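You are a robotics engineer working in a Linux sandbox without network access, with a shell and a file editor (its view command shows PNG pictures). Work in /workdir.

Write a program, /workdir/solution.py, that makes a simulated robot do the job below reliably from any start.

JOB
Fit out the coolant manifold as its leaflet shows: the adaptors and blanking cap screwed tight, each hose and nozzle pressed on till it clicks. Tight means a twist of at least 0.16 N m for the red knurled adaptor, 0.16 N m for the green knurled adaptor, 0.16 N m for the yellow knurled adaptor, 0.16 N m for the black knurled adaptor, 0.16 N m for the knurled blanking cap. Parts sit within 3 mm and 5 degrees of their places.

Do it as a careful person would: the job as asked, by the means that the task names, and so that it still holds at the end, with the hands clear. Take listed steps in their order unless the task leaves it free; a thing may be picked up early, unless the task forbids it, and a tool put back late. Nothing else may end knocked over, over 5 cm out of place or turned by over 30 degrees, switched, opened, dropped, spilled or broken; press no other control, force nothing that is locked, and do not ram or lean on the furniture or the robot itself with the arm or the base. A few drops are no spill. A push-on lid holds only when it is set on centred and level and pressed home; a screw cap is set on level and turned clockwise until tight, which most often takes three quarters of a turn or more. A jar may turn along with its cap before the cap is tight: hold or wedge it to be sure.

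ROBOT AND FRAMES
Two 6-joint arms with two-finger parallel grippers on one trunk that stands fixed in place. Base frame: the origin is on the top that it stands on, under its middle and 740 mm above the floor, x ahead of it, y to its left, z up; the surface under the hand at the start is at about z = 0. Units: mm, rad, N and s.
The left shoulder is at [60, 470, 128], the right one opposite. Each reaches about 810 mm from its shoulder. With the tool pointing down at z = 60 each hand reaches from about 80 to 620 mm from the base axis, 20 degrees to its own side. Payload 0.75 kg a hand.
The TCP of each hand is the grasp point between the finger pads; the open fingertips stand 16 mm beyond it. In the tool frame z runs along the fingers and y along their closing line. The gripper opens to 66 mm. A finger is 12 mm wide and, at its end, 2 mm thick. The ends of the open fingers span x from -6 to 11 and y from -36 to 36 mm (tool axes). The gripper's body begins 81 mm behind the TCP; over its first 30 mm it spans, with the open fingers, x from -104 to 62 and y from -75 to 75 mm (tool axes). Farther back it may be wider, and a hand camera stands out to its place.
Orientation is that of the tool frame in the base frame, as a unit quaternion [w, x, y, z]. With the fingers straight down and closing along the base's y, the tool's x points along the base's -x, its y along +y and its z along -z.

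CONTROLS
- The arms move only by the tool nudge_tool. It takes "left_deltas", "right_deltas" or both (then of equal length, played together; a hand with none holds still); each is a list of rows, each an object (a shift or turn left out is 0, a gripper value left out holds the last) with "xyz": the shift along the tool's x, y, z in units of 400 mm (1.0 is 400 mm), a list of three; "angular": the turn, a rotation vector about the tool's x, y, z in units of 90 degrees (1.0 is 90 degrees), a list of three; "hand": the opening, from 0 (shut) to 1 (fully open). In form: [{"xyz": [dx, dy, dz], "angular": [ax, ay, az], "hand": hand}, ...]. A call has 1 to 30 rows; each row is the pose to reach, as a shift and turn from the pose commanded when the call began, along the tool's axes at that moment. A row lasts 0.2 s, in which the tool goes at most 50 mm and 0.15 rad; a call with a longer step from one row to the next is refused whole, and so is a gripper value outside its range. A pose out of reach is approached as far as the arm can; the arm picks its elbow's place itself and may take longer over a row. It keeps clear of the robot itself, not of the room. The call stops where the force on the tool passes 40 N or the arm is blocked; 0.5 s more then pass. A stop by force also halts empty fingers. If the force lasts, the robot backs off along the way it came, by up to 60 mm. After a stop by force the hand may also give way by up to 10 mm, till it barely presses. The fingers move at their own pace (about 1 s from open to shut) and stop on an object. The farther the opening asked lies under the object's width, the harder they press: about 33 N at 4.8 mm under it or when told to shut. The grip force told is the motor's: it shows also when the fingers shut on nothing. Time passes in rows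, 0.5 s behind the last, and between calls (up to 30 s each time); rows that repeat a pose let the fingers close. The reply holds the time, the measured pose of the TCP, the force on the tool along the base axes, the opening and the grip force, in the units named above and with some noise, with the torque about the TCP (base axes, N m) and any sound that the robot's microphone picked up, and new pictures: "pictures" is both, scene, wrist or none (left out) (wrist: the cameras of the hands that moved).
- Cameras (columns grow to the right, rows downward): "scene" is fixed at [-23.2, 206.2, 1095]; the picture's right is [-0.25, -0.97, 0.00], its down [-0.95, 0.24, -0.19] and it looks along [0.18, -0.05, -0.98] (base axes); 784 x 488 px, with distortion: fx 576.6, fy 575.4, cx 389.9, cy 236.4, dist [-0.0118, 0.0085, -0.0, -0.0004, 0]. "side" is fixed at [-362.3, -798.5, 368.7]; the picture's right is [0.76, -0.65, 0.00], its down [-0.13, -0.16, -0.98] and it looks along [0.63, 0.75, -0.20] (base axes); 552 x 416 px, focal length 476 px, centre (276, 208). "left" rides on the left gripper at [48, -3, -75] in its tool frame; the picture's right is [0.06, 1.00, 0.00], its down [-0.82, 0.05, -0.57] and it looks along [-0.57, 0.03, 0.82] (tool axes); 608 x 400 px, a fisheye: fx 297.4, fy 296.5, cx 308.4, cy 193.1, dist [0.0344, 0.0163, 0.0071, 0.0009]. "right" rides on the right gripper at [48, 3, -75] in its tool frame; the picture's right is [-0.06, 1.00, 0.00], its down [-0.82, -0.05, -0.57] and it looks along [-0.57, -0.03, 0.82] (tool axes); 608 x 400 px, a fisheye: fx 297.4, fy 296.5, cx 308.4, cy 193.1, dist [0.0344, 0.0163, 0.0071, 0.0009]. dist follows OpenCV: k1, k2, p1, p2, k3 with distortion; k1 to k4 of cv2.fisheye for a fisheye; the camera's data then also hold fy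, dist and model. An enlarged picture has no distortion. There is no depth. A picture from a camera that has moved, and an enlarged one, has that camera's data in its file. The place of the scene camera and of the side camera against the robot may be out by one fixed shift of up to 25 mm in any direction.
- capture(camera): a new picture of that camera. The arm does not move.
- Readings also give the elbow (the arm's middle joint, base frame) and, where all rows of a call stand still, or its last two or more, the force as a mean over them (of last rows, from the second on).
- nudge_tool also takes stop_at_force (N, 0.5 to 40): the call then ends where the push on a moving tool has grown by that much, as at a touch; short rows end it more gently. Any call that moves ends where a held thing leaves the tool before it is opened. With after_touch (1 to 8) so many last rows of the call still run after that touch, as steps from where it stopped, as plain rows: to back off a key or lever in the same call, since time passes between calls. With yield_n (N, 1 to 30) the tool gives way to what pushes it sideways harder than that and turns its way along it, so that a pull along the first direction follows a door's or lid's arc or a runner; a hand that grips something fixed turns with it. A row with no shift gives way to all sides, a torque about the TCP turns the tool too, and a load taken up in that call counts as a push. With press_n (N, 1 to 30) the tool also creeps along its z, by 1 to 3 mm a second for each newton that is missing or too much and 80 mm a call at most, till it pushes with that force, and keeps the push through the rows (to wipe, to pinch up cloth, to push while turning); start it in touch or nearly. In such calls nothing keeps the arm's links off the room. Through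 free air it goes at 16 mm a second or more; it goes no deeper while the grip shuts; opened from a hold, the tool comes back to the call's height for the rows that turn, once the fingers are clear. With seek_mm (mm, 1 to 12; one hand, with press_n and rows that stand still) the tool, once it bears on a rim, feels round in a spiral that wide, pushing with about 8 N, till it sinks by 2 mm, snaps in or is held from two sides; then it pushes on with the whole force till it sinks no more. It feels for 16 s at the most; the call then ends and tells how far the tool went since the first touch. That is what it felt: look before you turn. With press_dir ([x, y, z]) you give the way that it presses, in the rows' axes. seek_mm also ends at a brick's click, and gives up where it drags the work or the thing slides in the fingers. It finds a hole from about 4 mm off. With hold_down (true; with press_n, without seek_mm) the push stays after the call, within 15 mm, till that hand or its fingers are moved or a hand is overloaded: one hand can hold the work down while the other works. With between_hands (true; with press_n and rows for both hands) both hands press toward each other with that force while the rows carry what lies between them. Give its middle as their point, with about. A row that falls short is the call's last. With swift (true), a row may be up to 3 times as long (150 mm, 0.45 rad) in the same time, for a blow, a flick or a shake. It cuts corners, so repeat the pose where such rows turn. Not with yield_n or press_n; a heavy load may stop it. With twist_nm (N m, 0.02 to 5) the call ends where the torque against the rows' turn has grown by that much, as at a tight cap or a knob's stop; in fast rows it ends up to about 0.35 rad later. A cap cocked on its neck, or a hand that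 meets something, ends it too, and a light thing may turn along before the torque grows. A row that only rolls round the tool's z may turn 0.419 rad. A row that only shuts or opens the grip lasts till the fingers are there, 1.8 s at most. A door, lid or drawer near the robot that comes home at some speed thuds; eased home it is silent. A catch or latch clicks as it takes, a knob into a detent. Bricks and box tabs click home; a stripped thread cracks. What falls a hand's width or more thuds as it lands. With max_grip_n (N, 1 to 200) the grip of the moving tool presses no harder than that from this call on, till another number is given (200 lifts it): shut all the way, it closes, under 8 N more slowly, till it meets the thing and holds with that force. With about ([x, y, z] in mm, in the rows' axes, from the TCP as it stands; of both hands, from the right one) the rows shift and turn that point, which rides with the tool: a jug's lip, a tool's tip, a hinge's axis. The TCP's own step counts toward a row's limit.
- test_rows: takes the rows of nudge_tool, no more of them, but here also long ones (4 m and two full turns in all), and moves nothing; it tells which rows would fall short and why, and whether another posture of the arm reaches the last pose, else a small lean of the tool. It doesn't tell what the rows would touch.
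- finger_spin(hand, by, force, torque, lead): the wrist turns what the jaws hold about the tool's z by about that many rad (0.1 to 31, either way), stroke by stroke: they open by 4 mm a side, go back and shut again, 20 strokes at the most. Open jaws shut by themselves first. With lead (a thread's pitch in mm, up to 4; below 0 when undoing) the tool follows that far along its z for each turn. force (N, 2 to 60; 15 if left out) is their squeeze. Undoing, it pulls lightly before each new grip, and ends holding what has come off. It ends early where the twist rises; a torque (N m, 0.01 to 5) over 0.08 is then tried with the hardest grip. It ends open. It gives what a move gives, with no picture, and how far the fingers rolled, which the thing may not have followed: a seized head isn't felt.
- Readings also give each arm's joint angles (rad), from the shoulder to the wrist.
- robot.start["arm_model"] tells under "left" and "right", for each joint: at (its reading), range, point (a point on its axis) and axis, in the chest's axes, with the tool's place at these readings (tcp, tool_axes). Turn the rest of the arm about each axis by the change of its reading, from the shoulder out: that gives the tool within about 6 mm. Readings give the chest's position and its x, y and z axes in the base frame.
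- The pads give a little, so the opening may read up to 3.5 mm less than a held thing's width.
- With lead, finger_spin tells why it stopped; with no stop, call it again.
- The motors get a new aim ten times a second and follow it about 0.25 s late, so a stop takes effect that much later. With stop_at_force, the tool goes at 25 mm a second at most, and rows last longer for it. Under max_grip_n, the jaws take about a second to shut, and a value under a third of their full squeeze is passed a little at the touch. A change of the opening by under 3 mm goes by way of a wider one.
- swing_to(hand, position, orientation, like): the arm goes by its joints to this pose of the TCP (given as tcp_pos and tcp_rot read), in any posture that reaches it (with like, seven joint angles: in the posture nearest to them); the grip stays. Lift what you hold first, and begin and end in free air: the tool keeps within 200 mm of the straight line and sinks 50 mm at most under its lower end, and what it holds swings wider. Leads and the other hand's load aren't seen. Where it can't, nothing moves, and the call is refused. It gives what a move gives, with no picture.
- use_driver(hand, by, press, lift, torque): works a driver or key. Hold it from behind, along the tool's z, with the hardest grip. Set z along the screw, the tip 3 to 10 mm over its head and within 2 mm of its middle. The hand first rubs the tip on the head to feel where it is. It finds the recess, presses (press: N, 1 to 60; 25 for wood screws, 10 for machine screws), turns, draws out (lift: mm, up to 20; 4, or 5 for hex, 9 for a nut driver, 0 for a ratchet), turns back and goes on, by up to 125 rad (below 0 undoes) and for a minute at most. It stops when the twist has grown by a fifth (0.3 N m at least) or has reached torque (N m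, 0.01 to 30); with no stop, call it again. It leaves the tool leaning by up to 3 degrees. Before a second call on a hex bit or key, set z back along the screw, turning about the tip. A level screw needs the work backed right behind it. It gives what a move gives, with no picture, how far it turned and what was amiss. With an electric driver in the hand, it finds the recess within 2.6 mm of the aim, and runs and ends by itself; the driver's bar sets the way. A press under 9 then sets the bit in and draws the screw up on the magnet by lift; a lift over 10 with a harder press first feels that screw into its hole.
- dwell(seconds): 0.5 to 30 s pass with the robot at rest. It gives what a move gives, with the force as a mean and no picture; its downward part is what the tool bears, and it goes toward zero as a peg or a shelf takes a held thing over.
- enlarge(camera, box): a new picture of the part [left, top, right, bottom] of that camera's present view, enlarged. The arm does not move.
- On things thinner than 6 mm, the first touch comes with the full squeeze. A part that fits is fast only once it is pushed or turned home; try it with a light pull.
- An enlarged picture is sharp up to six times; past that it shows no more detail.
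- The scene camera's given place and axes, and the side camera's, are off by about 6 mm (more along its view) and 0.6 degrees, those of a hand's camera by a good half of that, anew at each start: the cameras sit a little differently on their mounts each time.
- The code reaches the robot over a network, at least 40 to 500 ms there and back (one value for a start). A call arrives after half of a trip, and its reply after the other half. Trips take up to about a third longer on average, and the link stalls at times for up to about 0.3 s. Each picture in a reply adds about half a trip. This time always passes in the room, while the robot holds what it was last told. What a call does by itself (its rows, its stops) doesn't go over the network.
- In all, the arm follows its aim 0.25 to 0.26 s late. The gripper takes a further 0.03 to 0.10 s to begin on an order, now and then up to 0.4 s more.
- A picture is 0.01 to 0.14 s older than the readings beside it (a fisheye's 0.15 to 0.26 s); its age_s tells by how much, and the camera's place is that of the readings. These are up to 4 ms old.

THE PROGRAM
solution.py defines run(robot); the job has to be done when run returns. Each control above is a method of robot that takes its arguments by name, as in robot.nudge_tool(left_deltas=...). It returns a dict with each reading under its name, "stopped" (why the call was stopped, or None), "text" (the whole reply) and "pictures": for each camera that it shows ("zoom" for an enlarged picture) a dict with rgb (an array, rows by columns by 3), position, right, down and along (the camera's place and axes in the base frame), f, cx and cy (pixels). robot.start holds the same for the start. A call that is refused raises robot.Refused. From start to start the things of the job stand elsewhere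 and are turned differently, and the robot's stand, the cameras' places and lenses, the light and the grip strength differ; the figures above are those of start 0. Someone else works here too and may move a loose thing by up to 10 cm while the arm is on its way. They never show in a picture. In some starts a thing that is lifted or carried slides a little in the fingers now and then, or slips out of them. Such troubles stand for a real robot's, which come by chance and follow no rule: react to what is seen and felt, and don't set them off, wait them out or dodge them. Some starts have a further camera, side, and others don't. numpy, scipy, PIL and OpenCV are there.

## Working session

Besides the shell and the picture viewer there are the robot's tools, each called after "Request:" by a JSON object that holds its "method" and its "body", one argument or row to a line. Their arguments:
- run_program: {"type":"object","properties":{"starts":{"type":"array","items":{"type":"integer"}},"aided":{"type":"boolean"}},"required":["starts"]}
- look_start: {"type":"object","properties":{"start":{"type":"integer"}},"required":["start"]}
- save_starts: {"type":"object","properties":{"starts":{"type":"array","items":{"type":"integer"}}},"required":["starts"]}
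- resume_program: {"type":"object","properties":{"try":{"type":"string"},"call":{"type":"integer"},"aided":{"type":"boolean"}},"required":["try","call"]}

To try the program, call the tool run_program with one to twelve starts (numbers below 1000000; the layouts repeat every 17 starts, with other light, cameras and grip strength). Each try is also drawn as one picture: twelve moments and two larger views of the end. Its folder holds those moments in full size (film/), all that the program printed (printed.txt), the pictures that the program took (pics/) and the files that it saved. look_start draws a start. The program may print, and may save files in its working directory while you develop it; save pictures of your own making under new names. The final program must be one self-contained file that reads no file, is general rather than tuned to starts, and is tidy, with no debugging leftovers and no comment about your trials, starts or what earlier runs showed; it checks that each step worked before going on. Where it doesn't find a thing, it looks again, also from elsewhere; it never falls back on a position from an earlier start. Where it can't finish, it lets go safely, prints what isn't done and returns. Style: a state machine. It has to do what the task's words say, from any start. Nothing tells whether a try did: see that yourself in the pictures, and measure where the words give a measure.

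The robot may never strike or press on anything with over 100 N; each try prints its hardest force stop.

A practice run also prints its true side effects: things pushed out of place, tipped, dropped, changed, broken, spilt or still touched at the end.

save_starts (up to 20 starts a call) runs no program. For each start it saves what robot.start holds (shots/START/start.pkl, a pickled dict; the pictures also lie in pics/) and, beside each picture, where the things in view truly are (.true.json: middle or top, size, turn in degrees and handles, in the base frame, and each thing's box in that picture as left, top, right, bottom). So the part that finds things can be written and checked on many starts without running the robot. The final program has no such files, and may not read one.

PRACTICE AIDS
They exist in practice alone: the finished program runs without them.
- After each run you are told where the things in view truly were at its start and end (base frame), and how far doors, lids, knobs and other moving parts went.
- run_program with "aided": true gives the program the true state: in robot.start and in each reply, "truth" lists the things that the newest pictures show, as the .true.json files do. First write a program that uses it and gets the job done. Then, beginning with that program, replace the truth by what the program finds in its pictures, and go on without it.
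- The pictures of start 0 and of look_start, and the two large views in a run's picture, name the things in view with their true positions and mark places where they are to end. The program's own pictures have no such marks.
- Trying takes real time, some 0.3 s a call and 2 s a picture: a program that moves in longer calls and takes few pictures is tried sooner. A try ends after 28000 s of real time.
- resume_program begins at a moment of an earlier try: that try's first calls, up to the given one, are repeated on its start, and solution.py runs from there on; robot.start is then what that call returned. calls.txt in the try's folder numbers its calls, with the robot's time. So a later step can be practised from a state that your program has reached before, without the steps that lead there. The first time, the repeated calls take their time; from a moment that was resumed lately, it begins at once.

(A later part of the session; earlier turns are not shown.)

```bash
cd /workdir && cat src/50_bench.py
```

```text
# ---------------------------------------------------------------- finding things

WORK_AREA = vec(30, -400), vec(600, 440)
ON_BENCH = spread((200, 200, 0), (0, 0, 10))


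def template_peaks(picture, feature, height, template, count=1, near_y=None):
    """Where a template, turned a little either way, best fits a feature image of the top view."""
    xs, ys = np.arange(40, 660, 2.0), np.arange(-540, 480, 2.0)
    plan = sample(feature, picture.project(grid(xs, ys, [height]).reshape(len(xs), len(ys), 3)))
    local = grid(np.arange(-150, 151, 2), np.arange(-250, 251, 2), [0])
    yaws, scores = np.arange(-20, 21, 2) * DEG, []
    for yaw in yaws:
        inside, around = (mask.reshape(151, -1).astype(np.float32) for mask in template(local @ turn(Z * yaw)))
        scores.append(cv2.filter2D(plan, -1, inside / inside.sum() - around / around.sum(),
                                   borderType=cv2.BORDER_CONSTANT))
    scores, poses = np.array(scores), []
    if near_y is not None:
        scores[:, :, abs(ys - near_y) > 200] = 0
    for _ in range(count):
        k, i, j = np.unravel_index(scores.argmax(), scores.shape)
        if scores[k, i, j] > 0.25:
            poses.append(Pose(vec(xs[i], ys[j], 0), turn(Z * yaws[k])))
        scores[:, :, abs(ys - ys[j]) < 110] = 0
    return poses


def block_template(block):
    def template(points):
        distance = block.distance(points + block.middle)
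        return distance < 0, (distance > 2) & (distance < 12)
    return template


def ports_template(points):
    nearest = np.clip(np.round(points[:, 1] / PORT_PITCH), -2, 2) * PORT_PITCH
    distance = np.hypot(points[:, 0], points[:, 1] - nearest)
    return distance < 8, (distance > 12) & (distance < 18)


def leaflet_template(points):
    x, y = points[:, 0], abs(points[:, 1])
    return (x > 0) & (x < 24) & (y < 210), (x > -20) & (x < 24) & (y < 235) & ((x < 0) | (y > 215))


def roundness(light, seen):
    """How strongly a plan view has edges in all directions round each place."""
    gx, gy = cv2.Sobel(light, -1, 1, 0) / 8, cv2.Sobel(light, -1, 0, 1) / 8
    keep = cv2.erode(seen.astype(np.uint8), np.ones((3, 3))) / np.maximum(np.hypot(gx, gy), 8)
    xx, xy, yy = (cv2.GaussianBlur(a * b * keep ** 2, (0, 0), 3.2) for a, b in ((gx, gx), (gx, gy), (gy, gy)))
    return np.sqrt(np.maximum((xx + yy) / 2 - np.hypot((xx - yy) / 2, xy), 0))


def sightings(part, pose, pictures):
    return [seen for seen in (Sighting(picture, part.shape, pose, part) for picture in pictures) if seen]


def scan(part, pose, pictures, shifts):
    """The best of these shifts over the bench for a pose, with its score."""
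    total, weights = np.zeros(len(shifts)), 0.3
    for seen in sightings(part, pose, pictures):
        pixels = seen.picture.project(seen.middle + shifts) - seen.picture.project(seen.middle)
        weight = min(seen.scale, 1.5) * len(seen.points) / seen.whole
        total, weights = total + weight * seen.scores(pixels, max(1.5, 1.5 * seen.scale)), weights + weight
    return total.max() / weights, pose.shifted(shifts[total.argmax()])


def best_views(spot, pictures):
    probe = spot + grid([-8, 8], [-8, 8], [0, 10])
    worth = [picture.sees(probe).mean() * min(picture.lens.focal[0] / np.linalg.norm(spot - picture.pose.p), 1.4)
             for picture in pictures]
    return [pictures[k] for k in np.argsort(worth)[::-1][:7] if worth[k] > 0.15]


class Match:
    """A pose for a part, refined against several pictures, and how well they bear it out."""

    def __init__(self, part, pose, pictures, sigma):
        shape, correction = part.shape, np.zeros(6)
        centred = Pose(pose.apply(shape.middle), pose.R)
        for reach in (3, 2, 2, 1.5, 1.2):
            h, b = np.diag(sigma ** -2), -correction / sigma ** 2
            for seen in sightings(part, pose, pictures):
                about = twist_map(-seen.middle)
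                h_twist, b_twist = seen.equations(*seen.find_edges(reach), 0.6 * reach)
                h, b = h + about.T @ h_twist @ about, b + about.T @ b_twist
            correction += np.linalg.solve(h, b)
            pose = centred.moved(correction) @ Pose(-shape.middle)
        self.part, self.shape, self.pose = part, shape, pose
        seen = sightings(part, pose, pictures)
        weights = np.array([min(s.scale, 1.5) * len(s.points) for s in seen])
        self.views = sum(len(s.points) / s.whole for s in seen)
        self.support = weights @ [s.support() for s in seen] / weights.sum() if seen else 0.0
        rarity = np.interp(angle(pose.axis, Z) / DEG, [5, 10, 125, 150], [0, 0.05, 0.05, 0.15])
        self.evidence = (self.support - 0.4 - rarity) * np.mean([s.whole for s in seen]) ** 0.3 if seen else -1.0

    def overlaps(self, other):
        core = self.pose.apply(self.shape.spheres[0])
        return other.shape.distance(other.pose.local(core)).min() < 1


class Bench:
    """Everything on the bench, as the pictures have shown it."""

    def __init__(self, robot):
        self.estimate = Estimate()
        self.arms = [Arm(robot, self.estimate, name) for name in ("left", "right")]
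        self.scene_camera, self.manifold = None, None
        self.ports, self.boards, self.pegs, self.labels, self.fixtures = [], [], [], [], []
        self.fixtures += self.fixed_on(Frame(self.estimate, Pose(np.zeros(3)), np.zeros(6)), ON_ROBOT_STAND)
        self.parts = {name: Part(self.estimate, name, column, level)
                      for column, (_, stack) in enumerate(LEAFLET) for level, name in enumerate(stack)}

    @staticmethod
    def fixed_on(parent, entries):
        return [Fixed(shape, Pose(place), parent) for shape, place in entries]

    def parts_that_are(self, *statuses):
        return [part for part in self.parts.values() if part.status in statuses]

    def carrier(self, part):
        """The port or the part that a part goes onto."""
        return self.parts[LEAFLET[part.column][1][part.level - 1]] if part.level else self.ports[part.column]

    def solids(self):
        return self.fixtures + self.boards + self.pegs + self.parts_that_are("loose", "seated", "fitted")

    def things(self):
        return self.solids() + self.labels + self.parts_that_are("held")

    def scene_picture(self, shots):
        view = top_view(shots)
        if self.scene_camera is None:
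            self.scene_camera = Frame(self.estimate, camera_pose(view), spread(18, 0.6))
        picture = Picture(view, self.scene_camera)
        picture.robot_spheres = [arm.spheres() for arm in self.arms]
        return picture

    def absorb(self, picture):
        """Fit the model to a picture, old or new."""
        for thing in self.boards + self.parts_that_are("loose"):
            self.estimate.loosen(thing.block, spread((0.15, 0.15, 0), 0))
        things, arm = self.things(), picture.arm
        if arm:
            reading = arm.joints.reading
            arm.recall(picture)
            self.estimate.loosen(arm.joints.block, np.full(6, 0.02 * DEG))
            things += [arm.fingers] * (picture.opening > FULL_OPENING - 1)
        absorb(self.estimate, picture, things)
        if arm:
            arm.joints.reading = reading

    def refit(self, pictures):
        """Go over pictures again, now that their poses are roughly known."""
        self.estimate.cov *= 4
        for picture in pictures:
            self.absorb(picture)

    def find_fixtures(self, picture):
        """The manifold, the boards and the leaflet, from the top view; False if there is no manifold."""
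        lab = picture.lab
        found = template_peaks(picture, BRASS.likeness(lab), 44, ports_template)
        if not found:
            return False
        self.manifold = Thing(self.estimate, MANIFOLD, found[0], ON_BENCH)
        for k, (colour, _) in enumerate(LEAFLET):
            y = (2 - k) * PORT_PITCH
            self.ports.append(Thing(self.estimate, PORT, Pose(vec(0, y, MANIFOLD.height)),
                                    spread((0.1, 0.3, 0), 0), self.manifold))
            if colour:
                self.labels.append(Fixed(Label(colour), Pose(vec(-20.5, y, 17)), self.manifold))
        self.fixtures += [self.manifold] + self.ports + self.fixed_on(self.manifold, ON_MANIFOLD)
        for pose in template_peaks(picture, BEIGE.likeness(lab), 12, block_template(BOARD), count=2):
            self.boards.append(Thing(self.estimate, BOARD, pose, ON_BENCH))
            self.pegs += self.fixed_on(self.boards[-1], ON_BOARD)
        for pose in template_peaks(picture, BROWN.likeness(lab), 12, block_template(WHEEL_BOARD)):
            board = Thing(self.estimate, WHEEL_BOARD, pose, ON_BENCH)
            self.fixtures += [board] + self.fixed_on(board, ON_WHEEL_BOARD)
        for pose in template_peaks(picture, PAPER.likeness(lab), 2, leaflet_template, near_y=found[0].p[1]):
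            sheet = pose @ Pose(np.zeros(3), turn(Y * 26 * DEG)) @ Pose(vec(40, 0, 0))
            self.fixtures.append(Fixed(Block(40, 215, 300), found[0].inverse() @ sheet, self.manifold))
        return True

    def floor(self, point):
        """The height of what a part at this point would stand on."""
        on_board = any(board.shape.distance(board.pose.local(vec(*point[:2], 6))) < 0 for board in self.boards)
        return BOARD.height if on_board else 0.0

    def spots(self, colour, pictures):
        """Free places where the pictures show this colour or, for grey, anything round; the clearest first."""
        xs, ys = (np.arange(low, high, 3.0) for low, high in zip(*WORK_AREA))
        points = grid(xs, ys, [12]).reshape(len(xs), len(ys), 3)
        total, weights = 0, 0.2
        for picture in pictures:
            seen = np.array([picture.sees(row) for row in points])
            lab = sample(picture.lab, picture.project(points))
            shown = (2 * roundness(lab[..., 0], seen) if colour is GREY
                     else cv2.GaussianBlur(colour.likeness(lab), (0, 0), 1.5))
            nearness = picture.lens.focal[0] / np.linalg.norm(points - picture.pose.p, axis=-1)
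            weight = seen * np.minimum(nearness, 1.2) ** 2
            total, weights = total + weight * shown, weights + weight
        presence = total / weights
        for thing in self.fixtures + self.parts_that_are("loose", "seated", "fitted"):
            presence *= thing.shape.distance(thing.pose.local(points)) > 3
        spots = []
        while presence.max() > 0.2 and len(spots) < 12:
            spots.append(points[np.unravel_index(presence.argmax(), presence.shape)])
            presence[np.linalg.norm(points - spots[-1], axis=-1) < 24] = 0
        return spots

    def resting(self, shape, spot, axis):
        """The pose in which a shape with this axis lies with its middle over a spot."""
        foot = spot - axis * shape.height / 2
        return Pose(vec(*foot[:2], self.floor(spot) + shape.depth(axis)), align(Z, axis))

    def match(self, part, spot, pictures, toppled):
        """The best pose of a part near a spot: upright, or else leaning, lying or upside down."""
        shape, steps = part.shape, np.arange(-14, 15, 2.0)
        if not toppled:
            poses = [Pose(vec(*spot[:2], z)) for z in {self.floor(spot + 14 * heading(a)) for a in range(6)}]
            poses = [scan(part, pose, pictures, grid(steps, steps, [0]))[1] for pose in poses]
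            return max((Match(part, pose, pictures, spread((6, 6, 1), 1)) for pose in poses),
                       key=lambda match: match.evidence)
        slants = [(25, 8), (90, 24 if shape.height > 55 else 12)]
        slants += [(108, 12)] * ("nozzle" in part.name) + [(179, 1)] * (shape.height < 40)
        tried = []
        for slant, count in slants:
            for yaw in np.arange(count) * 2 * np.pi / count:
                axis = heading(yaw) * np.sin(slant * DEG) + Z * np.cos(slant * DEG)
                shifts = grid(steps * max(1.0, shape.height / 45), steps, [0]) @ turn(Z * yaw).T
                tried.append(scan(part, self.resting(shape, spot, axis), pictures[:4], shifts))
        tried.sort(key=lambda entry: -entry[0])
        return max((Match(part, pose, pictures, spread((6, 6, 4), 12)) for _, pose in tried[:5]),
                   key=lambda match: match.evidence)

    def find_parts(self, pictures, colours=(RED, GREEN, ORANGE, YELLOW, BLUE, BLACK, GREY)):
        """Look for the lost parts, also where they last were, in pictures whose poses are known."""
        for colour in colours:
            lost = [part for part in self.parts_that_are("lost") if part.shape.colour is colour]
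            if not lost:
                continue
            for picture in pictures:
                picture.put_in_view(self.things())
            spots = self.spots(colour, pictures)
            options = {part: [Match(part, part.pose, best_views(part.middle, pictures), spread(3, 2))]
                       for part in lost}
            for toppled in (False, True):
                for spot in spots:
                    views = best_views(spot, pictures)
                    for part in lost:
                        options[part].append(self.match(part, spot, views, toppled))
                chosen = self.assign(options)
                sure = [match for match in chosen if match.support > 0.82]
                spots = [spot for spot in spots
                         if all(match.shape.distance(match.pose.local(spot)) > 10 for match in sure)]
                spots = spots[:3 * (len(lost) - len(sure))]
            for match in chosen:
                self.set_down(match.part, match.pose, 200)
                match.part.match = match

    def assign(self, options):
        """The set of matches, one to a part at most and none in another's place, with the most evidence."""
        shortlists, taken = [], self.fixtures + self.parts_that_are("loose", "seated", "fitted")
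        for matches in options.values():
            fair = [match for match in matches if match.support > 0.5 and match.views > 0.6
                    and not any(match.overlaps(other) for other in taken)]
            shortlists.append(sorted(fair, key=lambda match: -match.evidence)[:6] + [None])
        sets = [[match for match in choice if match] for choice in itertools.product(*shortlists)]
        sets.sort(key=lambda chosen: -sum(match.evidence for match in chosen))
        return next(chosen for chosen in sets
                    if not any(a.overlaps(b) for a, b in itertools.combinations(chosen, 2)))

    def set_down(self, part, pose, doubt):
        """Enter a part as loose on the bench; one that is nearly upright stands flat."""
        part.status = "loose"
        floors = [z for z in (0, BOARD.height) if abs(pose.p[2] - z) < 3]
        if angle(pose.axis, Z) < 7 * DEG and floors:
            foot = pose.apply(part.shape.middle)
            part.place(Pose(vec(*foot[:2], floors[0])), spread((doubt, doubt, 0.2), (0.2, 0.2, 0)))
        else:
            part.place(pose, spread((doubt, doubt, 3), 6))
```

```bash
cd /workdir && cat src/60_plan.py dev/spy.py
```

```text
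# ---------------------------------------------------------------- planning

CONTACT = vec(1.5, 0, 10)  # where the pads bear on a part, in the tool frame
SPINS = [Pose(np.zeros(3), turn(Z * k * 15 * DEG)) for k in range(24)]
DETOUR_COST = 3.0


def overlap(part):
    """How far a part sinks over its carrier's top when it is just set on."""
    return 9.0 if part.level else 5.8


def holds(part):
    """The ways a part can sit between the fingers, as its pose in the tool frame, each with a cost."""
    heights = [10, 7 + HOSE_LINK, 7 + 2 * HOSE_LINK][:int(part.shape.height / 26)] if part.level == 1 else [10, 12.5]
    leans = np.arange(-75, 76, 15) if angle(part.pose.axis, Z) < 135 * DEG else (-135, -120, 120, 135)
    return [(Pose(CONTACT, turn(Y * (180 + lean) * DEG)) @ Pose(-Z * height), 0.25 * k)
            for k, height in enumerate(heights) for lean in leans]


def loose_opening(part):
    return 2 * part.shape.radius + 12


class Move:
    """A tool pose that is reached from straight above, with the part's pose in the tool and on the bench."""

    def __init__(self, arm, local, target, opening, rise):
        self.arm, self.local, self.target, self.opening, self.rise = arm, local, target, opening, rise
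        self.tool, self.cost, self.onto_carrier = target @ local.inverse(), np.inf, False


def cheapest(moves):
    return min((move for move in moves if move and move.cost < np.inf), key=lambda move: move.cost, default=None)


class Planner:
    """Chooses grips, places and routes that keep clear of everything on the bench as it now stands."""
    HORIZON = 25.0

    def __init__(self, bench):
        self.bench, self.solids = bench, [(thing, thing.pose) for thing in bench.solids()]
        skins = [pose.apply(thing.shape.skin) for thing, pose in self.solids]
        self.low, self.high = (np.array([extreme(skin, 0) for skin in skins]) for extreme in (np.min, np.max))

    def gaps(self, centres, radii, ignore=()):
        """Each sphere's distance from the nearest solid, up to the horizon."""
        gaps, pad = np.full(len(centres), self.HORIZON), (radii + self.HORIZON)[:, None]
        low, high = centres - pad, centres + pad
        for k in np.flatnonzero((self.low < high.max(0)).all(1) & (self.high > low.min(0)).all(1)):
            thing, pose = self.solids[k]
            near = ((low < self.high[k]) & (high > self.low[k])).all(1)
            if thing not in ignore and near.any():
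                gaps[near] = np.minimum(gaps[near], thing.shape.distance(pose.local(centres[near])) - radii[near])
        return gaps

    def rate(self, move, ignore=(), extra=0.0):
        """Give a move its cost: tight room, a leaning tool and a stretched arm all count against it."""
        arm, tool = move.arm, move.tool
        centres, radii = hand_spheres(move.opening)
        centres, slant = tool.apply(centres), angle(tool.axis, -Z)
        headroom = (centres[:, 2] - radii).min()
        if slant > 80 * DEG or headroom < 1:
            return move
        readings = [arm.solve(tool.shifted(Z * z), 0.12) for z in (0, move.rise)]
        if any(reading is None for reading in readings) or abs(readings[0] - readings[1]).max() > 1:
            return move
        lifts = np.arange(0, move.rise, 9)
        links, link_radii = arm.joints.link_spheres(readings[0] + arm.joints.offsets)
        clearance = self.gaps(np.vstack([centres + Z * z for z in lifts] + [links]),
                              np.r_[np.tile(radii, len(lifts)), link_radii], ignore).min()
        if clearance > 1:
            move.cost = (extra + 7 / min(clearance, 14) + 0.6 / min(headroom, 4) + 1.5 * (slant / (45 * DEG)) ** 1.5
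                         + 0.5 * ramp(readings[1][2], 0.9, 0.5) + 0.03 * abs(readings[0][5]))
        return move

    def pick(self, arm, part, local, extra):
        pose = axis_frame(part.pose.p, part.pose.axis)
        top = pose.apply(part.shape.skin)[:, 2].max()
        moves = [Move(arm, local, pose @ spin, 2 * part.shape.radius + room, 0) for spin in SPINS for room in (20, 10)]
        for move in moves:
            move.rise = max(50, top + 34 - move.tool.p[2])
        return cheapest(self.rate(move, extra=extra) for move in moves)

    def seat_pose(self, part):
        carrier = self.bench.carrier(part)
        return carrier.pose @ Pose(Z * (carrier.shape.height - overlap(part)))

    def fit(self, arm, part, local):
        seat = self.seat_pose(part)
        move = cheapest(self.rate(Move(arm, local, seat @ spin, loose_opening(part), 48), [part]) for spin in SPINS)
        if move:
            move.onto_carrier = True
        return move

    def fitter(self, part):
        """The arm nearest to a part's port."""
        port = self.bench.ports[part.column].pose.p
        return min(self.bench.arms, key=lambda arm: np.linalg.norm(arm.joints.shoulder - port))

    @functools.lru_cache(8)
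    def free_spots(self, arm, part):
        """Open places on the bench for a part, the best for this arm and the part's fitter first."""
        spots = grid(np.arange(110, 500, 15), np.arange(-300, 330, 15), [8])
        room = self.gaps(spots, np.full(len(spots), 45.0), [part]) + 45
        from_manifold = MANIFOLD.distance(self.bench.manifold.pose.local(spots))
        cost = 60 / np.maximum(room, 1) + 9 * (room < 28) + 9 * (from_manifold < 60)
        cost += np.linalg.norm(spots - part.pose.p, axis=1) / 600
        for user, weight in ((arm, 1), (self.fitter(part), 3)):
            cost += weight * ramp(np.linalg.norm((spots - user.joints.shoulder)[:, :2], axis=1), 540, 620)
        chosen = []
        while len(chosen) < 4 and cost.min() < 9:
            chosen.append((spots[cost.argmin()] * (X + Y), 0.5 * cost.min()))
            cost[np.linalg.norm(spots - spots[cost.argmin()], axis=1) < 40] = 9
        return chosen

    def set_down(self, arm, part, local):
        """Onto the bench: upright, so nearly upright that it rights itself, or else on its side."""
        slants = [(0, 0), (90, 8)] + [(12, 0.5), (24, 1.5)] * (part.level != 1)
        axes = [(turn(Y * sign * slant * DEG), extra) for slant, extra in slants for sign in {1, -1 if slant else 1}]
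        return cheapest(
            self.rate(Move(arm, local, Pose(spot + Z * part.shape.depth(R[:, 2]), spin.R @ R), loose_opening(part), 48),
                      [part], extra + spot_cost)
            for spot, spot_cost in self.free_spots(arm, part) for R, extra in axes for spin in SPINS[::2])

    def plan(self, part, aside=False):
        """The best grip for taking a part to its place or, by a detour or to put it aside, to the bench."""
        picks = [self.pick(arm, part, local, extra) for arm in self.bench.arms for local, extra in holds(part)]
        picks = sorted((move for move in picks if move), key=lambda move: move.cost)
        best, best_cost = (None, None), np.inf
        for onward, detour in ((self.fit, 0), (self.set_down, DETOUR_COST))[aside:]:
            for pick in picks[:None if onward == self.fit else 8]:
                if pick.cost + detour < best_cost:
                    move = onward(pick.arm, part, pick.local)
                    if move and pick.cost + move.cost + detour < best_cost:
                        best, best_cost = (pick, move), pick.cost + move.cost + detour
        return best

    def in_the_way(self, part):
        """The loose parts that the hand would strike as it screws this part on."""
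        centres, radii = hand_spheres(loose_opening(part))
        tool = self.seat_pose(part) @ tool_down(Z * 15, 0)
        sweep = np.vstack([(tool @ spin).apply(centres) for spin in SPINS])
        return [other for other in self.bench.parts_that_are("loose") if other is not part and
                (other.shape.distance(other.pose.local(sweep)) - np.tile(radii, len(SPINS))).min() < 6]

    def clearance(self, arm, reading, load):
        tool = arm.joints.forward(reading + arm.joints.offsets)
        centres, radii = hand_spheres(round(arm.opening))
        spheres = [(tool.apply(centres), radii), arm.joints.link_spheres(reading + arm.joints.offsets)]
        if load:
            spheres.append(((tool @ load.local).apply(load.shape.skin), np.zeros(len(load.shape.skin))))
        centres, radii = np.vstack([s[0] for s in spheres]), np.concatenate([s[1] for s in spheres])
        return min(self.gaps(centres, radii).min(), (centres[:, 2] - radii).min()), tool.p

    def route(self, arm, goal, load=None):
        """Postures that lead to the goal, as low as they can pass over things; None if there are none."""
        start = arm.joints.reading
        ends = [self.clearance(arm, reading, load) for reading in (start, goal)]

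        def clear(a, b):
            for reading in arm.joints.between(a, b, 14, 0.1):
                clearance, p = self.clearance(arm, reading, load)
                if clearance < min([22] + [c - 3 + 0.2 * np.linalg.norm(p - end) for c, end in ends]):
                    return False
            return True

        rises = (0, 30, 65, 110, 170, 240)
        ups = [q for q in (arm.raised(start, rise) for rise in rises) if clear(start, q)]
        downs = [q for q in (arm.raised(goal, rise) for rise in rises) if clear(q, goal)]
        for i, j in sorted(itertools.product(range(len(ups)), range(len(downs))), key=sum):
            if clear(ups[i], downs[j]):
                return [q for q in (ups[i], downs[j]) if q is not start and q is not goal] + [goal]
        return None
# development wrapper: logs states, calls and (aided) truth against the estimate
import sys,time,pickle,traceback,os; sys.path.insert(0,'/workdir/dev')
import sol
from sol import *
np.set_printoptions(precision=1,suppress=True,linewidth=200)
def tname(n): return n.replace('knurled ','')
class Spy:
    def __init__(s,r): s.r=r; s.start=r.start; s.Refused=r.Refused; s.n=0; s.truth={}; s.fresh={}; s.t=0; s.log=open('log.txt','w'); s.moves=[]
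    def say(s,*a): print(f'[{s.n} {s.t:.0f}]',*a,file=s.log,flush=True)
    def __getattr__(s,name):
        def f(**kw):
            r=getattr(s.r,name)(**kw); s.n+=1; s.t=r.get('time',s.t)
            if 'truth' in r: s.fresh={tname(t['name']):t for t in r['truth']}; s.truth.update(s.fresh)
            if name=='nudge_tool':
                h='left' if 'left_deltas' in kw else 'right'
                s.moves.append((s.n,h,kw,{k:v for k,v in r.items() if k.startswith(h) or k in('time','stopped')}))
                extra=[l for l in r['text'].split('\n') if l.strip() and not l.startswith(('left_','right_','chest','time','left joints','right joints'))]
                if extra or r['stopped']: s.say('   reply',r['stopped'],' | '.join(extra)[:300])
            return r
        return f
def run(robot,only=None,stop=None):
    spy=Spy(robot); job=Job(spy); b=job.bench; t0=time.time(); say=spy.say; pics=[]
    def wrap_state(n):
        f=getattr(job,n)
        def g():
            say(n.upper(),job.part.name if job.part else '','real %.0f'%(time.time()-t0))
            try: r=f()
            except Trouble as e: say('TROUBLE',e); raise
            if n=='survey':
                say(' found',[(p.name,p.status,round(p.match.support,2) if hasattr(p,'match') else 0,round(angle(p.pose.axis,Z)/DEG)) for p in b.parts.values() if p.status in('lost','loose') and (p.status=='lost' or p.match.support<.65 or angle(p.pose.axis,Z)>.1)])
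                for p in b.parts.values():
                    if only and p.name not in only: p.tries=99
            if n=='choose' and r is State.APPROACH:
                k,u=job.pick,job.put
                say(' plan',job.part.name,k.arm.name,'at',job.part.pose.p,'tilt %.0f'%(angle(job.part.pose.axis,Z)/DEG),'lean %.0f'%(np.arctan2(-k.local.axis[0],-k.local.axis[2])/DEG),'h %.0f'%np.linalg.norm(k.local.p-CONTACT),'open',k.opening,'cost %.1f %.1f'%(k.cost,u.cost),'fit' if u.onto_carrier else ('bench',u.target.p,round(angle(u.target.axis,Z)/DEG)))
            if n=='grasp': say(' opening',job.arm.opening)
            if stop and stop(job,n): return State.DONE
            return r
        setattr(job,n,g)
    for st in State:
        if st is not State.DONE: wrap_state(st.name.lower())
    look=job.look
    def look2():
        p=job.part; before=p.local if p and p.status=='held' else None
        pic=look()
        if p:
            v,sh=support(pic,p); msg=f'  look v{v:.2f} s{sh:.2f}'
            if before: msg+=f' inhand {p.local.p} d{p.local.p-before.p} ax{p.local.axis[:2]/DEG}'
            t=spy.fresh.get(p.name)
            if t:
                ref=[(q.middle-spy.truth[q.name]['centre'],np.linalg.norm(q.middle-p.middle)) for q in b.parts_that_are('loose','fitted') if q is not p and q.name in spy.truth]
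                w=np.array([1/(30+d)**2*(np.linalg.norm(e)<14) for e,d in ref]); off=w@np.array([e for e,_ in ref])/w.sum()
                msg+=f" err{p.middle-off-t['centre']} tilt {angle(p.pose.axis,Z)/DEG:.1f}/{t['tilt']} true{t['centre']}"
            low=[(q.name,round(a,2),round(c,2)) for q in b.parts_that_are('loose','fitted') for a,c in [support(pic,q)] if a>.5 and c<.45 and q is not p]
            say(msg,low or '')
            from off import draw
            cv2.imwrite(f'k{spy.n:04d}.jpg',draw(pic,b.things(),1))
        return pic
    job.look=look2
    for a in b.arms:
        def patch(a):
            lower,settle=a.lower,a.settle
            def lower2(tool,step,steer=True):
                n=spy.n; g=lower(tool,step,steer)
                if spy.n>n: say(f'  lower{step} n{spy.n-n}',a.tool.pose.p-tool.p,'ax%.1f'%(angle(a.tool.pose.axis,tool.axis)/DEG))
                return g
            def settle2(tool,tolerance=.5):
                n=spy.n; e=a.tool.pose.p-tool.p; settle(tool,tolerance)
                if spy.n>n: say(f'  settle{tolerance} n{spy.n-n}',e,'->',a.tool.pose.p-tool.p,'ax%.1f'%(angle(a.tool.pose.axis,tool.axis)/DEG))
            a.lower,a.settle=lower2,settle2
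        patch(a)
    try: job.run()
    except Exception: say(traceback.format_exc()); print(traceback.format_exc()[-900:])
    finally: pickle.dump(spy.moves,open('moves.pkl','wb'))
    print('calls',spy.n,'t',spy.t,'real %.0f'%(time.time()-t0),'fitted',len(b.parts_that_are('fitted')))
```

```bash
cd /workdir && cat src/70_job.py
```

```text
# ---------------------------------------------------------------- the job

# Views of the bench for each hand's camera: x, y, z, yaw and pitch in degrees.
TOURS = {
    "left": [(230, 330, 190, 0, 0), (360, 300, 190, -30, 10), (300, 170, 190, -90, 0),
             (230, 90, 180, 0, 5), (380, 110, 170, -170, 0), (170, 170, 190, -110, 0)],
    "right": [(200, -250, 240, 0, 0), (330, -170, 210, 10, 10), (280, -130, 190, 90, 0),
              (230, -50, 180, 0, 5), (370, -110, 170, 170, 0), (170, -150, 190, 110, 0)],
}
THREAD_LENGTH, THREAD_TURN = 4.2, 6 * np.pi
TWIST, STROKE = 0.24, 5.2
MISS_SHIFTS = [(0, 0), (0, 0), (2.2, 0), (-2.2, 0), (0, 2.2), (0, -2.2), (4, 0), (-4, 0)]
MOST_TRIES, MOST_SEARCHES, MOST_TROUBLES = 8, 2, 40

State = enum.Enum("State", "SURVEY CHOOSE APPROACH GRASP CARRY SET_DOWN SEAT SNAP SCREW VERIFY RECOVER FINISH DONE")


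def support(picture, part):
    """How much of a part's outline should be in a picture, and the share of this that is there."""
    seen = Sighting(picture, part.shape, part.pose, part)
    return (len(seen.points) / seen.whole * min(seen.scale, 1), seen.support()) if seen else (0.0, 0.0)


class Job:
    """The state machine; each state is the method of its name, which returns the next state."""

    def __init__(self, robot):
        self.robot, self.bench = robot, Bench(robot)
        self.arm = self.part = self.pick = self.put = None
        self.parked, self.troubles, self.troubles_in_hand = set(), 0, 0

    def run(self):
        state = State.SURVEY
        while state is not State.DONE:
            try:
                state = getattr(self, state.name.lower())()
            except (Trouble, self.robot.Refused) as trouble:
                print(f"{state.name.lower()}, {self.part.name if self.part else 'no part'}: {trouble}")
                self.troubles += 1
                state = (State.DONE if state is State.FINISH else
                         State.RECOVER if self.troubles < MOST_TROUBLES else State.FINISH)
        for part in self.bench.parts.values():
            if part.status != "fitted":
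                print(f"Not done: the {part.name} is {part.status}, not fitted.")

    # ---- what the states share

    @property
    def load(self):
        return self.part if self.part and self.part.status == "held" else None

    def park(self, arm):
        if arm in self.parked:
            return
        rest, start = arm.reach(tool_down(vec(270, 450 * arm.side, 300), 0)), arm.joints.reading
        blind = [arm.raised(start, max(300 - arm.tool.pose.p[2], 0)), rest]
        arm.travel(self.bench.manifold and Planner(self.bench).route(arm, rest, self.load) or blind)
        self.parked.add(arm)

    def go(self, arm, tool):
        """Bring one hand to a pose through free air, with the other one parked."""
        for other in self.bench.arms:
            if other is not arm:
                self.park(other)
        self.arm, goal = arm, arm.reach(tool)
        route = Planner(self.bench).route(arm, goal, self.load)
        if route is None:
            self.park(arm)
            route = Planner(self.bench).route(arm, goal, self.load)
        if route is None:
            raise Trouble("there is no clear way")
        self.parked.discard(arm)
        arm.travel(route)

    def look(self):
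        picture = self.arm.picture(self.robot.capture(camera=self.arm.name)["pictures"][self.arm.name])
        self.bench.absorb(picture)
        return picture

    def look_at_load(self):
        """Find the part in the fingers, where it may have slid or swung."""
        arm, part = self.arm, self.part
        if arm.opening < 6:
            raise Trouble("it has left the fingers")
        for doubt in (1, 4):
            slide = vec(0.4, 0.1, 0.3) + 2.5 * abs(arm.tool.pose.R[2]) * (X + Z)
            self.bench.estimate.loosen(part.block, doubt * spread(slide, (0.3, 2, 0)))
            if support(self.look(), part)[1] > 0.45:
                return
        raise Trouble("it can't be made out in the fingers")

    def scene_shots(self):
        """The scene camera's picture, and enlargements that cover the work area."""
        shot = self.robot.capture(camera="scene")["pictures"]["scene"]
        corners = Lens(shot).project(camera_pose(shot).local(grid((30, 600), (-480, 450), [0])))
        size = np.array(shot["rgb"].shape[1::-1])
        tile = size * 3 // 8
        low = np.clip(corners.min(0), 0, size - tile)
        high = np.clip(corners.max(0) - tile, low, size - tile)
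        counts = np.ceil((high - low) / (tile - 6)).astype(int) + 1
        origins = grid(*map(np.linspace, low, high, counts)).astype(int)
        return [shot] + [self.robot.enlarge(camera="scene", box=np.r_[origin, origin + tile].tolist())["pictures"]["zoom"]
                         for origin in origins]

    def tour(self, arm, extra_yaw):
        """Pictures from all over one arm's side of the bench; a view that is in the way is taken from higher up."""
        pictures = []
        self.arm = arm
        arm.grip(FULL_OPENING)
        for *place, yaw, pitch in TOURS[arm.name]:
            planner = Planner(self.bench)
            for rise in (0, 50, 100):
                tool = tool_down(vec(*place) + Z * rise, yaw * DEG + extra_yaw, pitch * DEG)
                reading = arm.solve(tool, 0.05)
                if reading is not None and planner.clearance(arm, reading, None)[0] > 22:
                    self.go(arm, tool)
                    pictures.append(self.look())
                    break
        return pictures

    def release(self, rise):
        """Let go of the part and draw the hand up off it."""
        self.arm.grip(loose_opening(self.part))
        self.arm.lift(max(rise, self.part.pose.apply(self.part.shape.skin)[:, 2].max() + 34 - self.arm.tool.pose.p[2]))

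    def enter_on_carrier(self, status, sunk, sigma):
        part, carrier = self.part, self.bench.carrier(self.part)
        part.place(Pose(Z * (carrier.shape.height - overlap(part) - sunk)), sigma, carrier)
        part.status = status

    # ---- the states

    def survey(self):
        """Look over the whole bench, calibrate on what is seen, and find every part that isn't fitted."""
        bench = self.bench
        for arm in bench.arms:
            self.park(arm)
        top = bench.scene_picture(self.scene_shots())
        if bench.manifold is None:
            if not bench.find_fixtures(top):
                raise Trouble("the manifold isn't in view")
            bench.absorb(top)
            bench.find_parts([top], (RED, GREEN, ORANGE))
        bench.absorb(top)
        extra_yaw = 0.6 * max(part.searches for part in bench.parts.values() if part.status != "fitted")
        pictures = [top] + [picture for arm in bench.arms for picture in self.tour(arm, extra_yaw * arm.side)]
        bench.refit(pictures)
        for part in bench.parts_that_are("loose"):
            part.status = "lost"
        bench.find_parts(pictures)
        bench.refit(pictures)
        for part in bench.parts.values():
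            part.searches = part.searches + 1 if part.status == "lost" else 0
        return State.CHOOSE

    def choose(self):
        """Take the leaflet's steps in order, the lowest part first, and clear away what is in the way."""
        bench, planner = self.bench, Planner(self.bench)
        self.part, self.troubles_in_hand = None, 0
        if any(part.searches < MOST_SEARCHES for part in bench.parts_that_are("lost")):
            return State.SURVEY
        due = [part for part in bench.parts_that_are("loose", "seated") if part.tries < MOST_TRIES
               and (part.level == 0 or bench.carrier(part).status == "fitted")]
        if not due:
            return State.FINISH
        part = min(due, key=lambda part: (part.level, part.tries // 3, planner.seat_pose(part).p[2] // 8,
                                          part.shape.height * (part.level == 1), planner.fitter(part).name))
        part.tries += 1
        if part.status == "seated":
            self.part = part
            return State.SCREW
        in_the_way = planner.in_the_way(part) if part.level == 0 else []
        neighbours = sorted((other for other in bench.parts_that_are("loose") if other is not part
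                             and np.linalg.norm(other.middle - part.middle) < 90),
                            key=lambda other: np.linalg.norm(other.middle - part.middle))
        for candidate in in_the_way or [part] + neighbours:
            self.pick, self.put = planner.plan(candidate, aside=candidate is not part)
            if self.pick:
                self.part = candidate
                return State.APPROACH
        return State.CHOOSE

    def approach(self):
        """Come down over the part, looking on the way whether everything is still where it was."""
        arm, part, pick = self.pick.arm, self.part, self.pick
        self.go(arm, pick.tool.shifted(Z * pick.rise))
        arm.grip(pick.opening)
        for height in (pick.rise, 24):
            tool = tool_for(pick.tool, pick.local, part.pose).shifted(Z * height)
            arm.lower(tool, 12)
            arm.settle(tool, 1.5)
            self.bench.estimate.loosen(part.block, spread((1, 1, 0), 0))
            picture = self.look()
            for other in self.bench.parts_that_are("loose"):
                visible, share = support(picture, other)
                if share < 0.25 and visible > 0.7 or other is part and share < 0.4 and visible > 0.2:
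                    raise Trouble(f"the {other.name} isn't where it was")
        return State.GRASP

    def grasp(self):
        arm, part, pick = self.arm, self.part, self.pick
        tool = tool_for(pick.tool, pick.local, part.pose)
        if arm.lower(tool, 6) > 3:
            raise Trouble("the fingers met something")
        arm.settle(tool, 1.0)
        arm.grip(0)
        if not 2 * part.shape.r[0] - 6 < arm.opening < 2 * part.shape.radius + 3:
            raise Trouble("the fingers didn't close on it")
        local = arm.tool.pose.inverse() @ part.pose
        lean = np.arctan2(local.axis[0], local.axis[2])
        part.place(Pose(local.p * (X + Z), turn(Y * lean)), spread((0.7, 0.3, 0.6), (0.7, 1, 0)), arm.tool)
        part.status = "held"
        arm.lift(pick.rise)
        self.look_at_load()
        return State.CARRY

    def carry(self):
        """Take the part to its carrier if this grip allows that, else to an open place on the bench."""
        arm, part, planner = self.arm, self.part, Planner(self.bench)
        self.put = (self.put.onto_carrier and self.troubles_in_hand == 0 and planner.fit(arm, part, part.local)
                    or planner.set_down(arm, part, part.local))
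        if not self.put:
            raise Trouble("there is no place for it")
        self.go(arm, self.put.tool.shifted(Z * self.put.rise))
        self.look_at_load()
        return State.SEAT if self.put.onto_carrier else State.SET_DOWN

    def set_down(self):
        arm, part, put = self.arm, self.part, self.put
        tool = tool_for(put.tool, part.local, put.target)
        arm.settle(tool.shifted(Z * put.rise), 3)
        arm.lower(tool.shifted(Z * 5), 10)
        arm.strain = np.zeros(6)
        arm.lower(tool.shifted(-Z * 5), 2, steer=False)
        arm.relax()
        pose = part.pose
        upright = angle(pose.axis, Z) < 45 * DEG
        self.bench.set_down(part, Pose(pose.p * (X + Y)) if upright else pose, 4)
        self.release(put.rise)
        if support(self.look(), part)[1] < 0.4:
            raise Trouble("it didn't stay where it was set down")
        return State.CHOOSE

    def seat(self):
        """Lower the part over its carrier; if it stays up on the rim, lift it, look again and aim beside."""
        arm, part, put = self.arm, self.part, self.put

        def tool(height, shift=(0, 0)):
            seat = Pose(Planner(self.bench).seat_pose(part).p)
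            sideways = np.cross(Z, put.tool.R[:, 1]) * shift[0] + put.tool.R[:, 1] * shift[1]
            return tool_for(put.tool, part.local, seat).shifted(Z * height + sideways)

        arm.settle(tool(put.rise), 1.5)
        for shift in MISS_SHIFTS:
            arm.lower(tool(26), 10)
            arm.settle(tool(26), 1)
            self.look_at_load()
            arm.lower(tool(overlap(part) + 2.5, shift), 4)
            arm.settle(tool(overlap(part) + 2.5, shift), 0.5)
            arm.strain = np.zeros(6)
            height = arm.lower(tool(-4), 2, steer=False) - 4
            arm.relax()
            if height < 0.5 * overlap(part):
                break
            arm.lift(30 - height)
        else:
            raise Trouble("it won't go over its carrier")
        if part.level:
            return State.SNAP
        self.enter_on_carrier("seated", 0, spread(1, 2))
        self.release(put.rise)
        return State.VERIFY

    def snap(self):
        """Press till the click; without one, a light pull tells whether the part is fast."""
        arm, part = self.arm, self.part
        for force in (9, 13, 18):
            down = (arm.tool.pose.R.T @ -Z).tolist()
            if "snap" in arm.nudge([{}] * 12, press_n=force, press_dir=down)["text"]:
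                break
        else:
            height = arm.tool.pose.p[2]
            arm.lift(20)
            if arm.tool.pose.p[2] - height > 8:
                arm.lift(30)
                raise Trouble("it didn't click on")
            arm.strain = np.zeros(6)
            arm.relax()
        self.enter_on_carrier("fitted", 0, spread(0.3, 0.5))
        self.release(self.put.rise)
        return State.VERIFY

    def screw(self):
        """Turn the part down its thread stroke by stroke, until the twist stops the hand."""
        part, arm = self.part, Planner(self.bench).fitter(self.part)
        port = self.bench.carrier(part)

        def tool(height):
            pose = tool_down(port.pose.apply(Z * (PORT.height - overlap(part) + height)), 0)
            roll = arm.joints.inverse(pose)[5] - arm.joints.offsets[5]
            return pose @ Pose(np.zeros(3), turn(Z * (-STROKE / 2 - roll)))

        self.go(arm, tool(68))
        arm.grip(loose_opening(part) + 4)
        arm.settle(tool(68), 1.5)
        self.look()
        turned = 0.0
        while turned < 2 * THREAD_TURN:
            grip = tool(20 - THREAD_LENGTH * min(turned / THREAD_TURN, 1))
            arm.lower(grip, 6)
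            arm.settle(grip, 0.7)
            arm.grip(0)
            if not 20 < arm.opening < 29:
                raise Trouble("the fingers didn't close on it")
            before = arm.joints.reading[5]
            stopped = arm.roll(STROKE, press_n=3, twist_nm=TWIST)["stopped"]
            stroke = arm.joints.reading[5] - before
            turned += stroke
            tight = stopped and "torque" in stopped and arm.roll(min(0.8, STROKE + 0.3 - stroke), twist_nm=TWIST)["stopped"]
            arm.grip(loose_opening(part))
            if tight:
                self.enter_on_carrier("fitted", THREAD_LENGTH, spread((0.3, 0.3, 1.5), 0.5))
                self.release(48)
                return State.VERIFY
            arm.roll(before - arm.joints.reading[5])
        raise Trouble("it doesn't get tight")

    def verify(self):
        """See the part stand on its carrier, with the hand off it."""
        part = self.part
        visible, share = support(self.look(), part)
        if visible > 0.2 and share < 0.35:
            part.status = "lost"
            raise Trouble("it isn't on its carrier")
        return State.SCREW if part.status == "seated" else State.CHOOSE

    def recover(self):
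        """Set a held part down; otherwise free the hand and look over the bench again."""
        arm, part = self.arm, self.part
        if arm and arm not in self.parked:
            if self.load and arm.opening > 6 and self.troubles_in_hand < 3:
                self.troubles_in_hand += 1
                arm.lift(20)
                return State.CARRY
            self.let_go()
            arm.lift(70)
        if part and part.status in ("loose", "held"):
            part.place(part.pose, spread(3, 2))
            part.status = "lost"
        self.part = None
        return State.SURVEY

    def let_go(self):
        """Open the fingers, after lowering what they hold onto whatever is beneath it."""
        arm = self.arm
        if self.load and arm.opening > 6:
            arm.lower(arm.tool.pose.shifted(-Z * (self.load.pose.apply(self.load.shape.skin)[:, 2].min() + 3)), 3)
        if arm.opening < 34:
            arm.grip(40)

    def finish(self):
        if self.arm and self.arm not in self.parked:
            self.let_go()
            self.arm.lift(40)
        for arm in self.bench.arms:
            self.park(arm)
        return State.DONE


def run(robot):
    Job(robot).run()
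```

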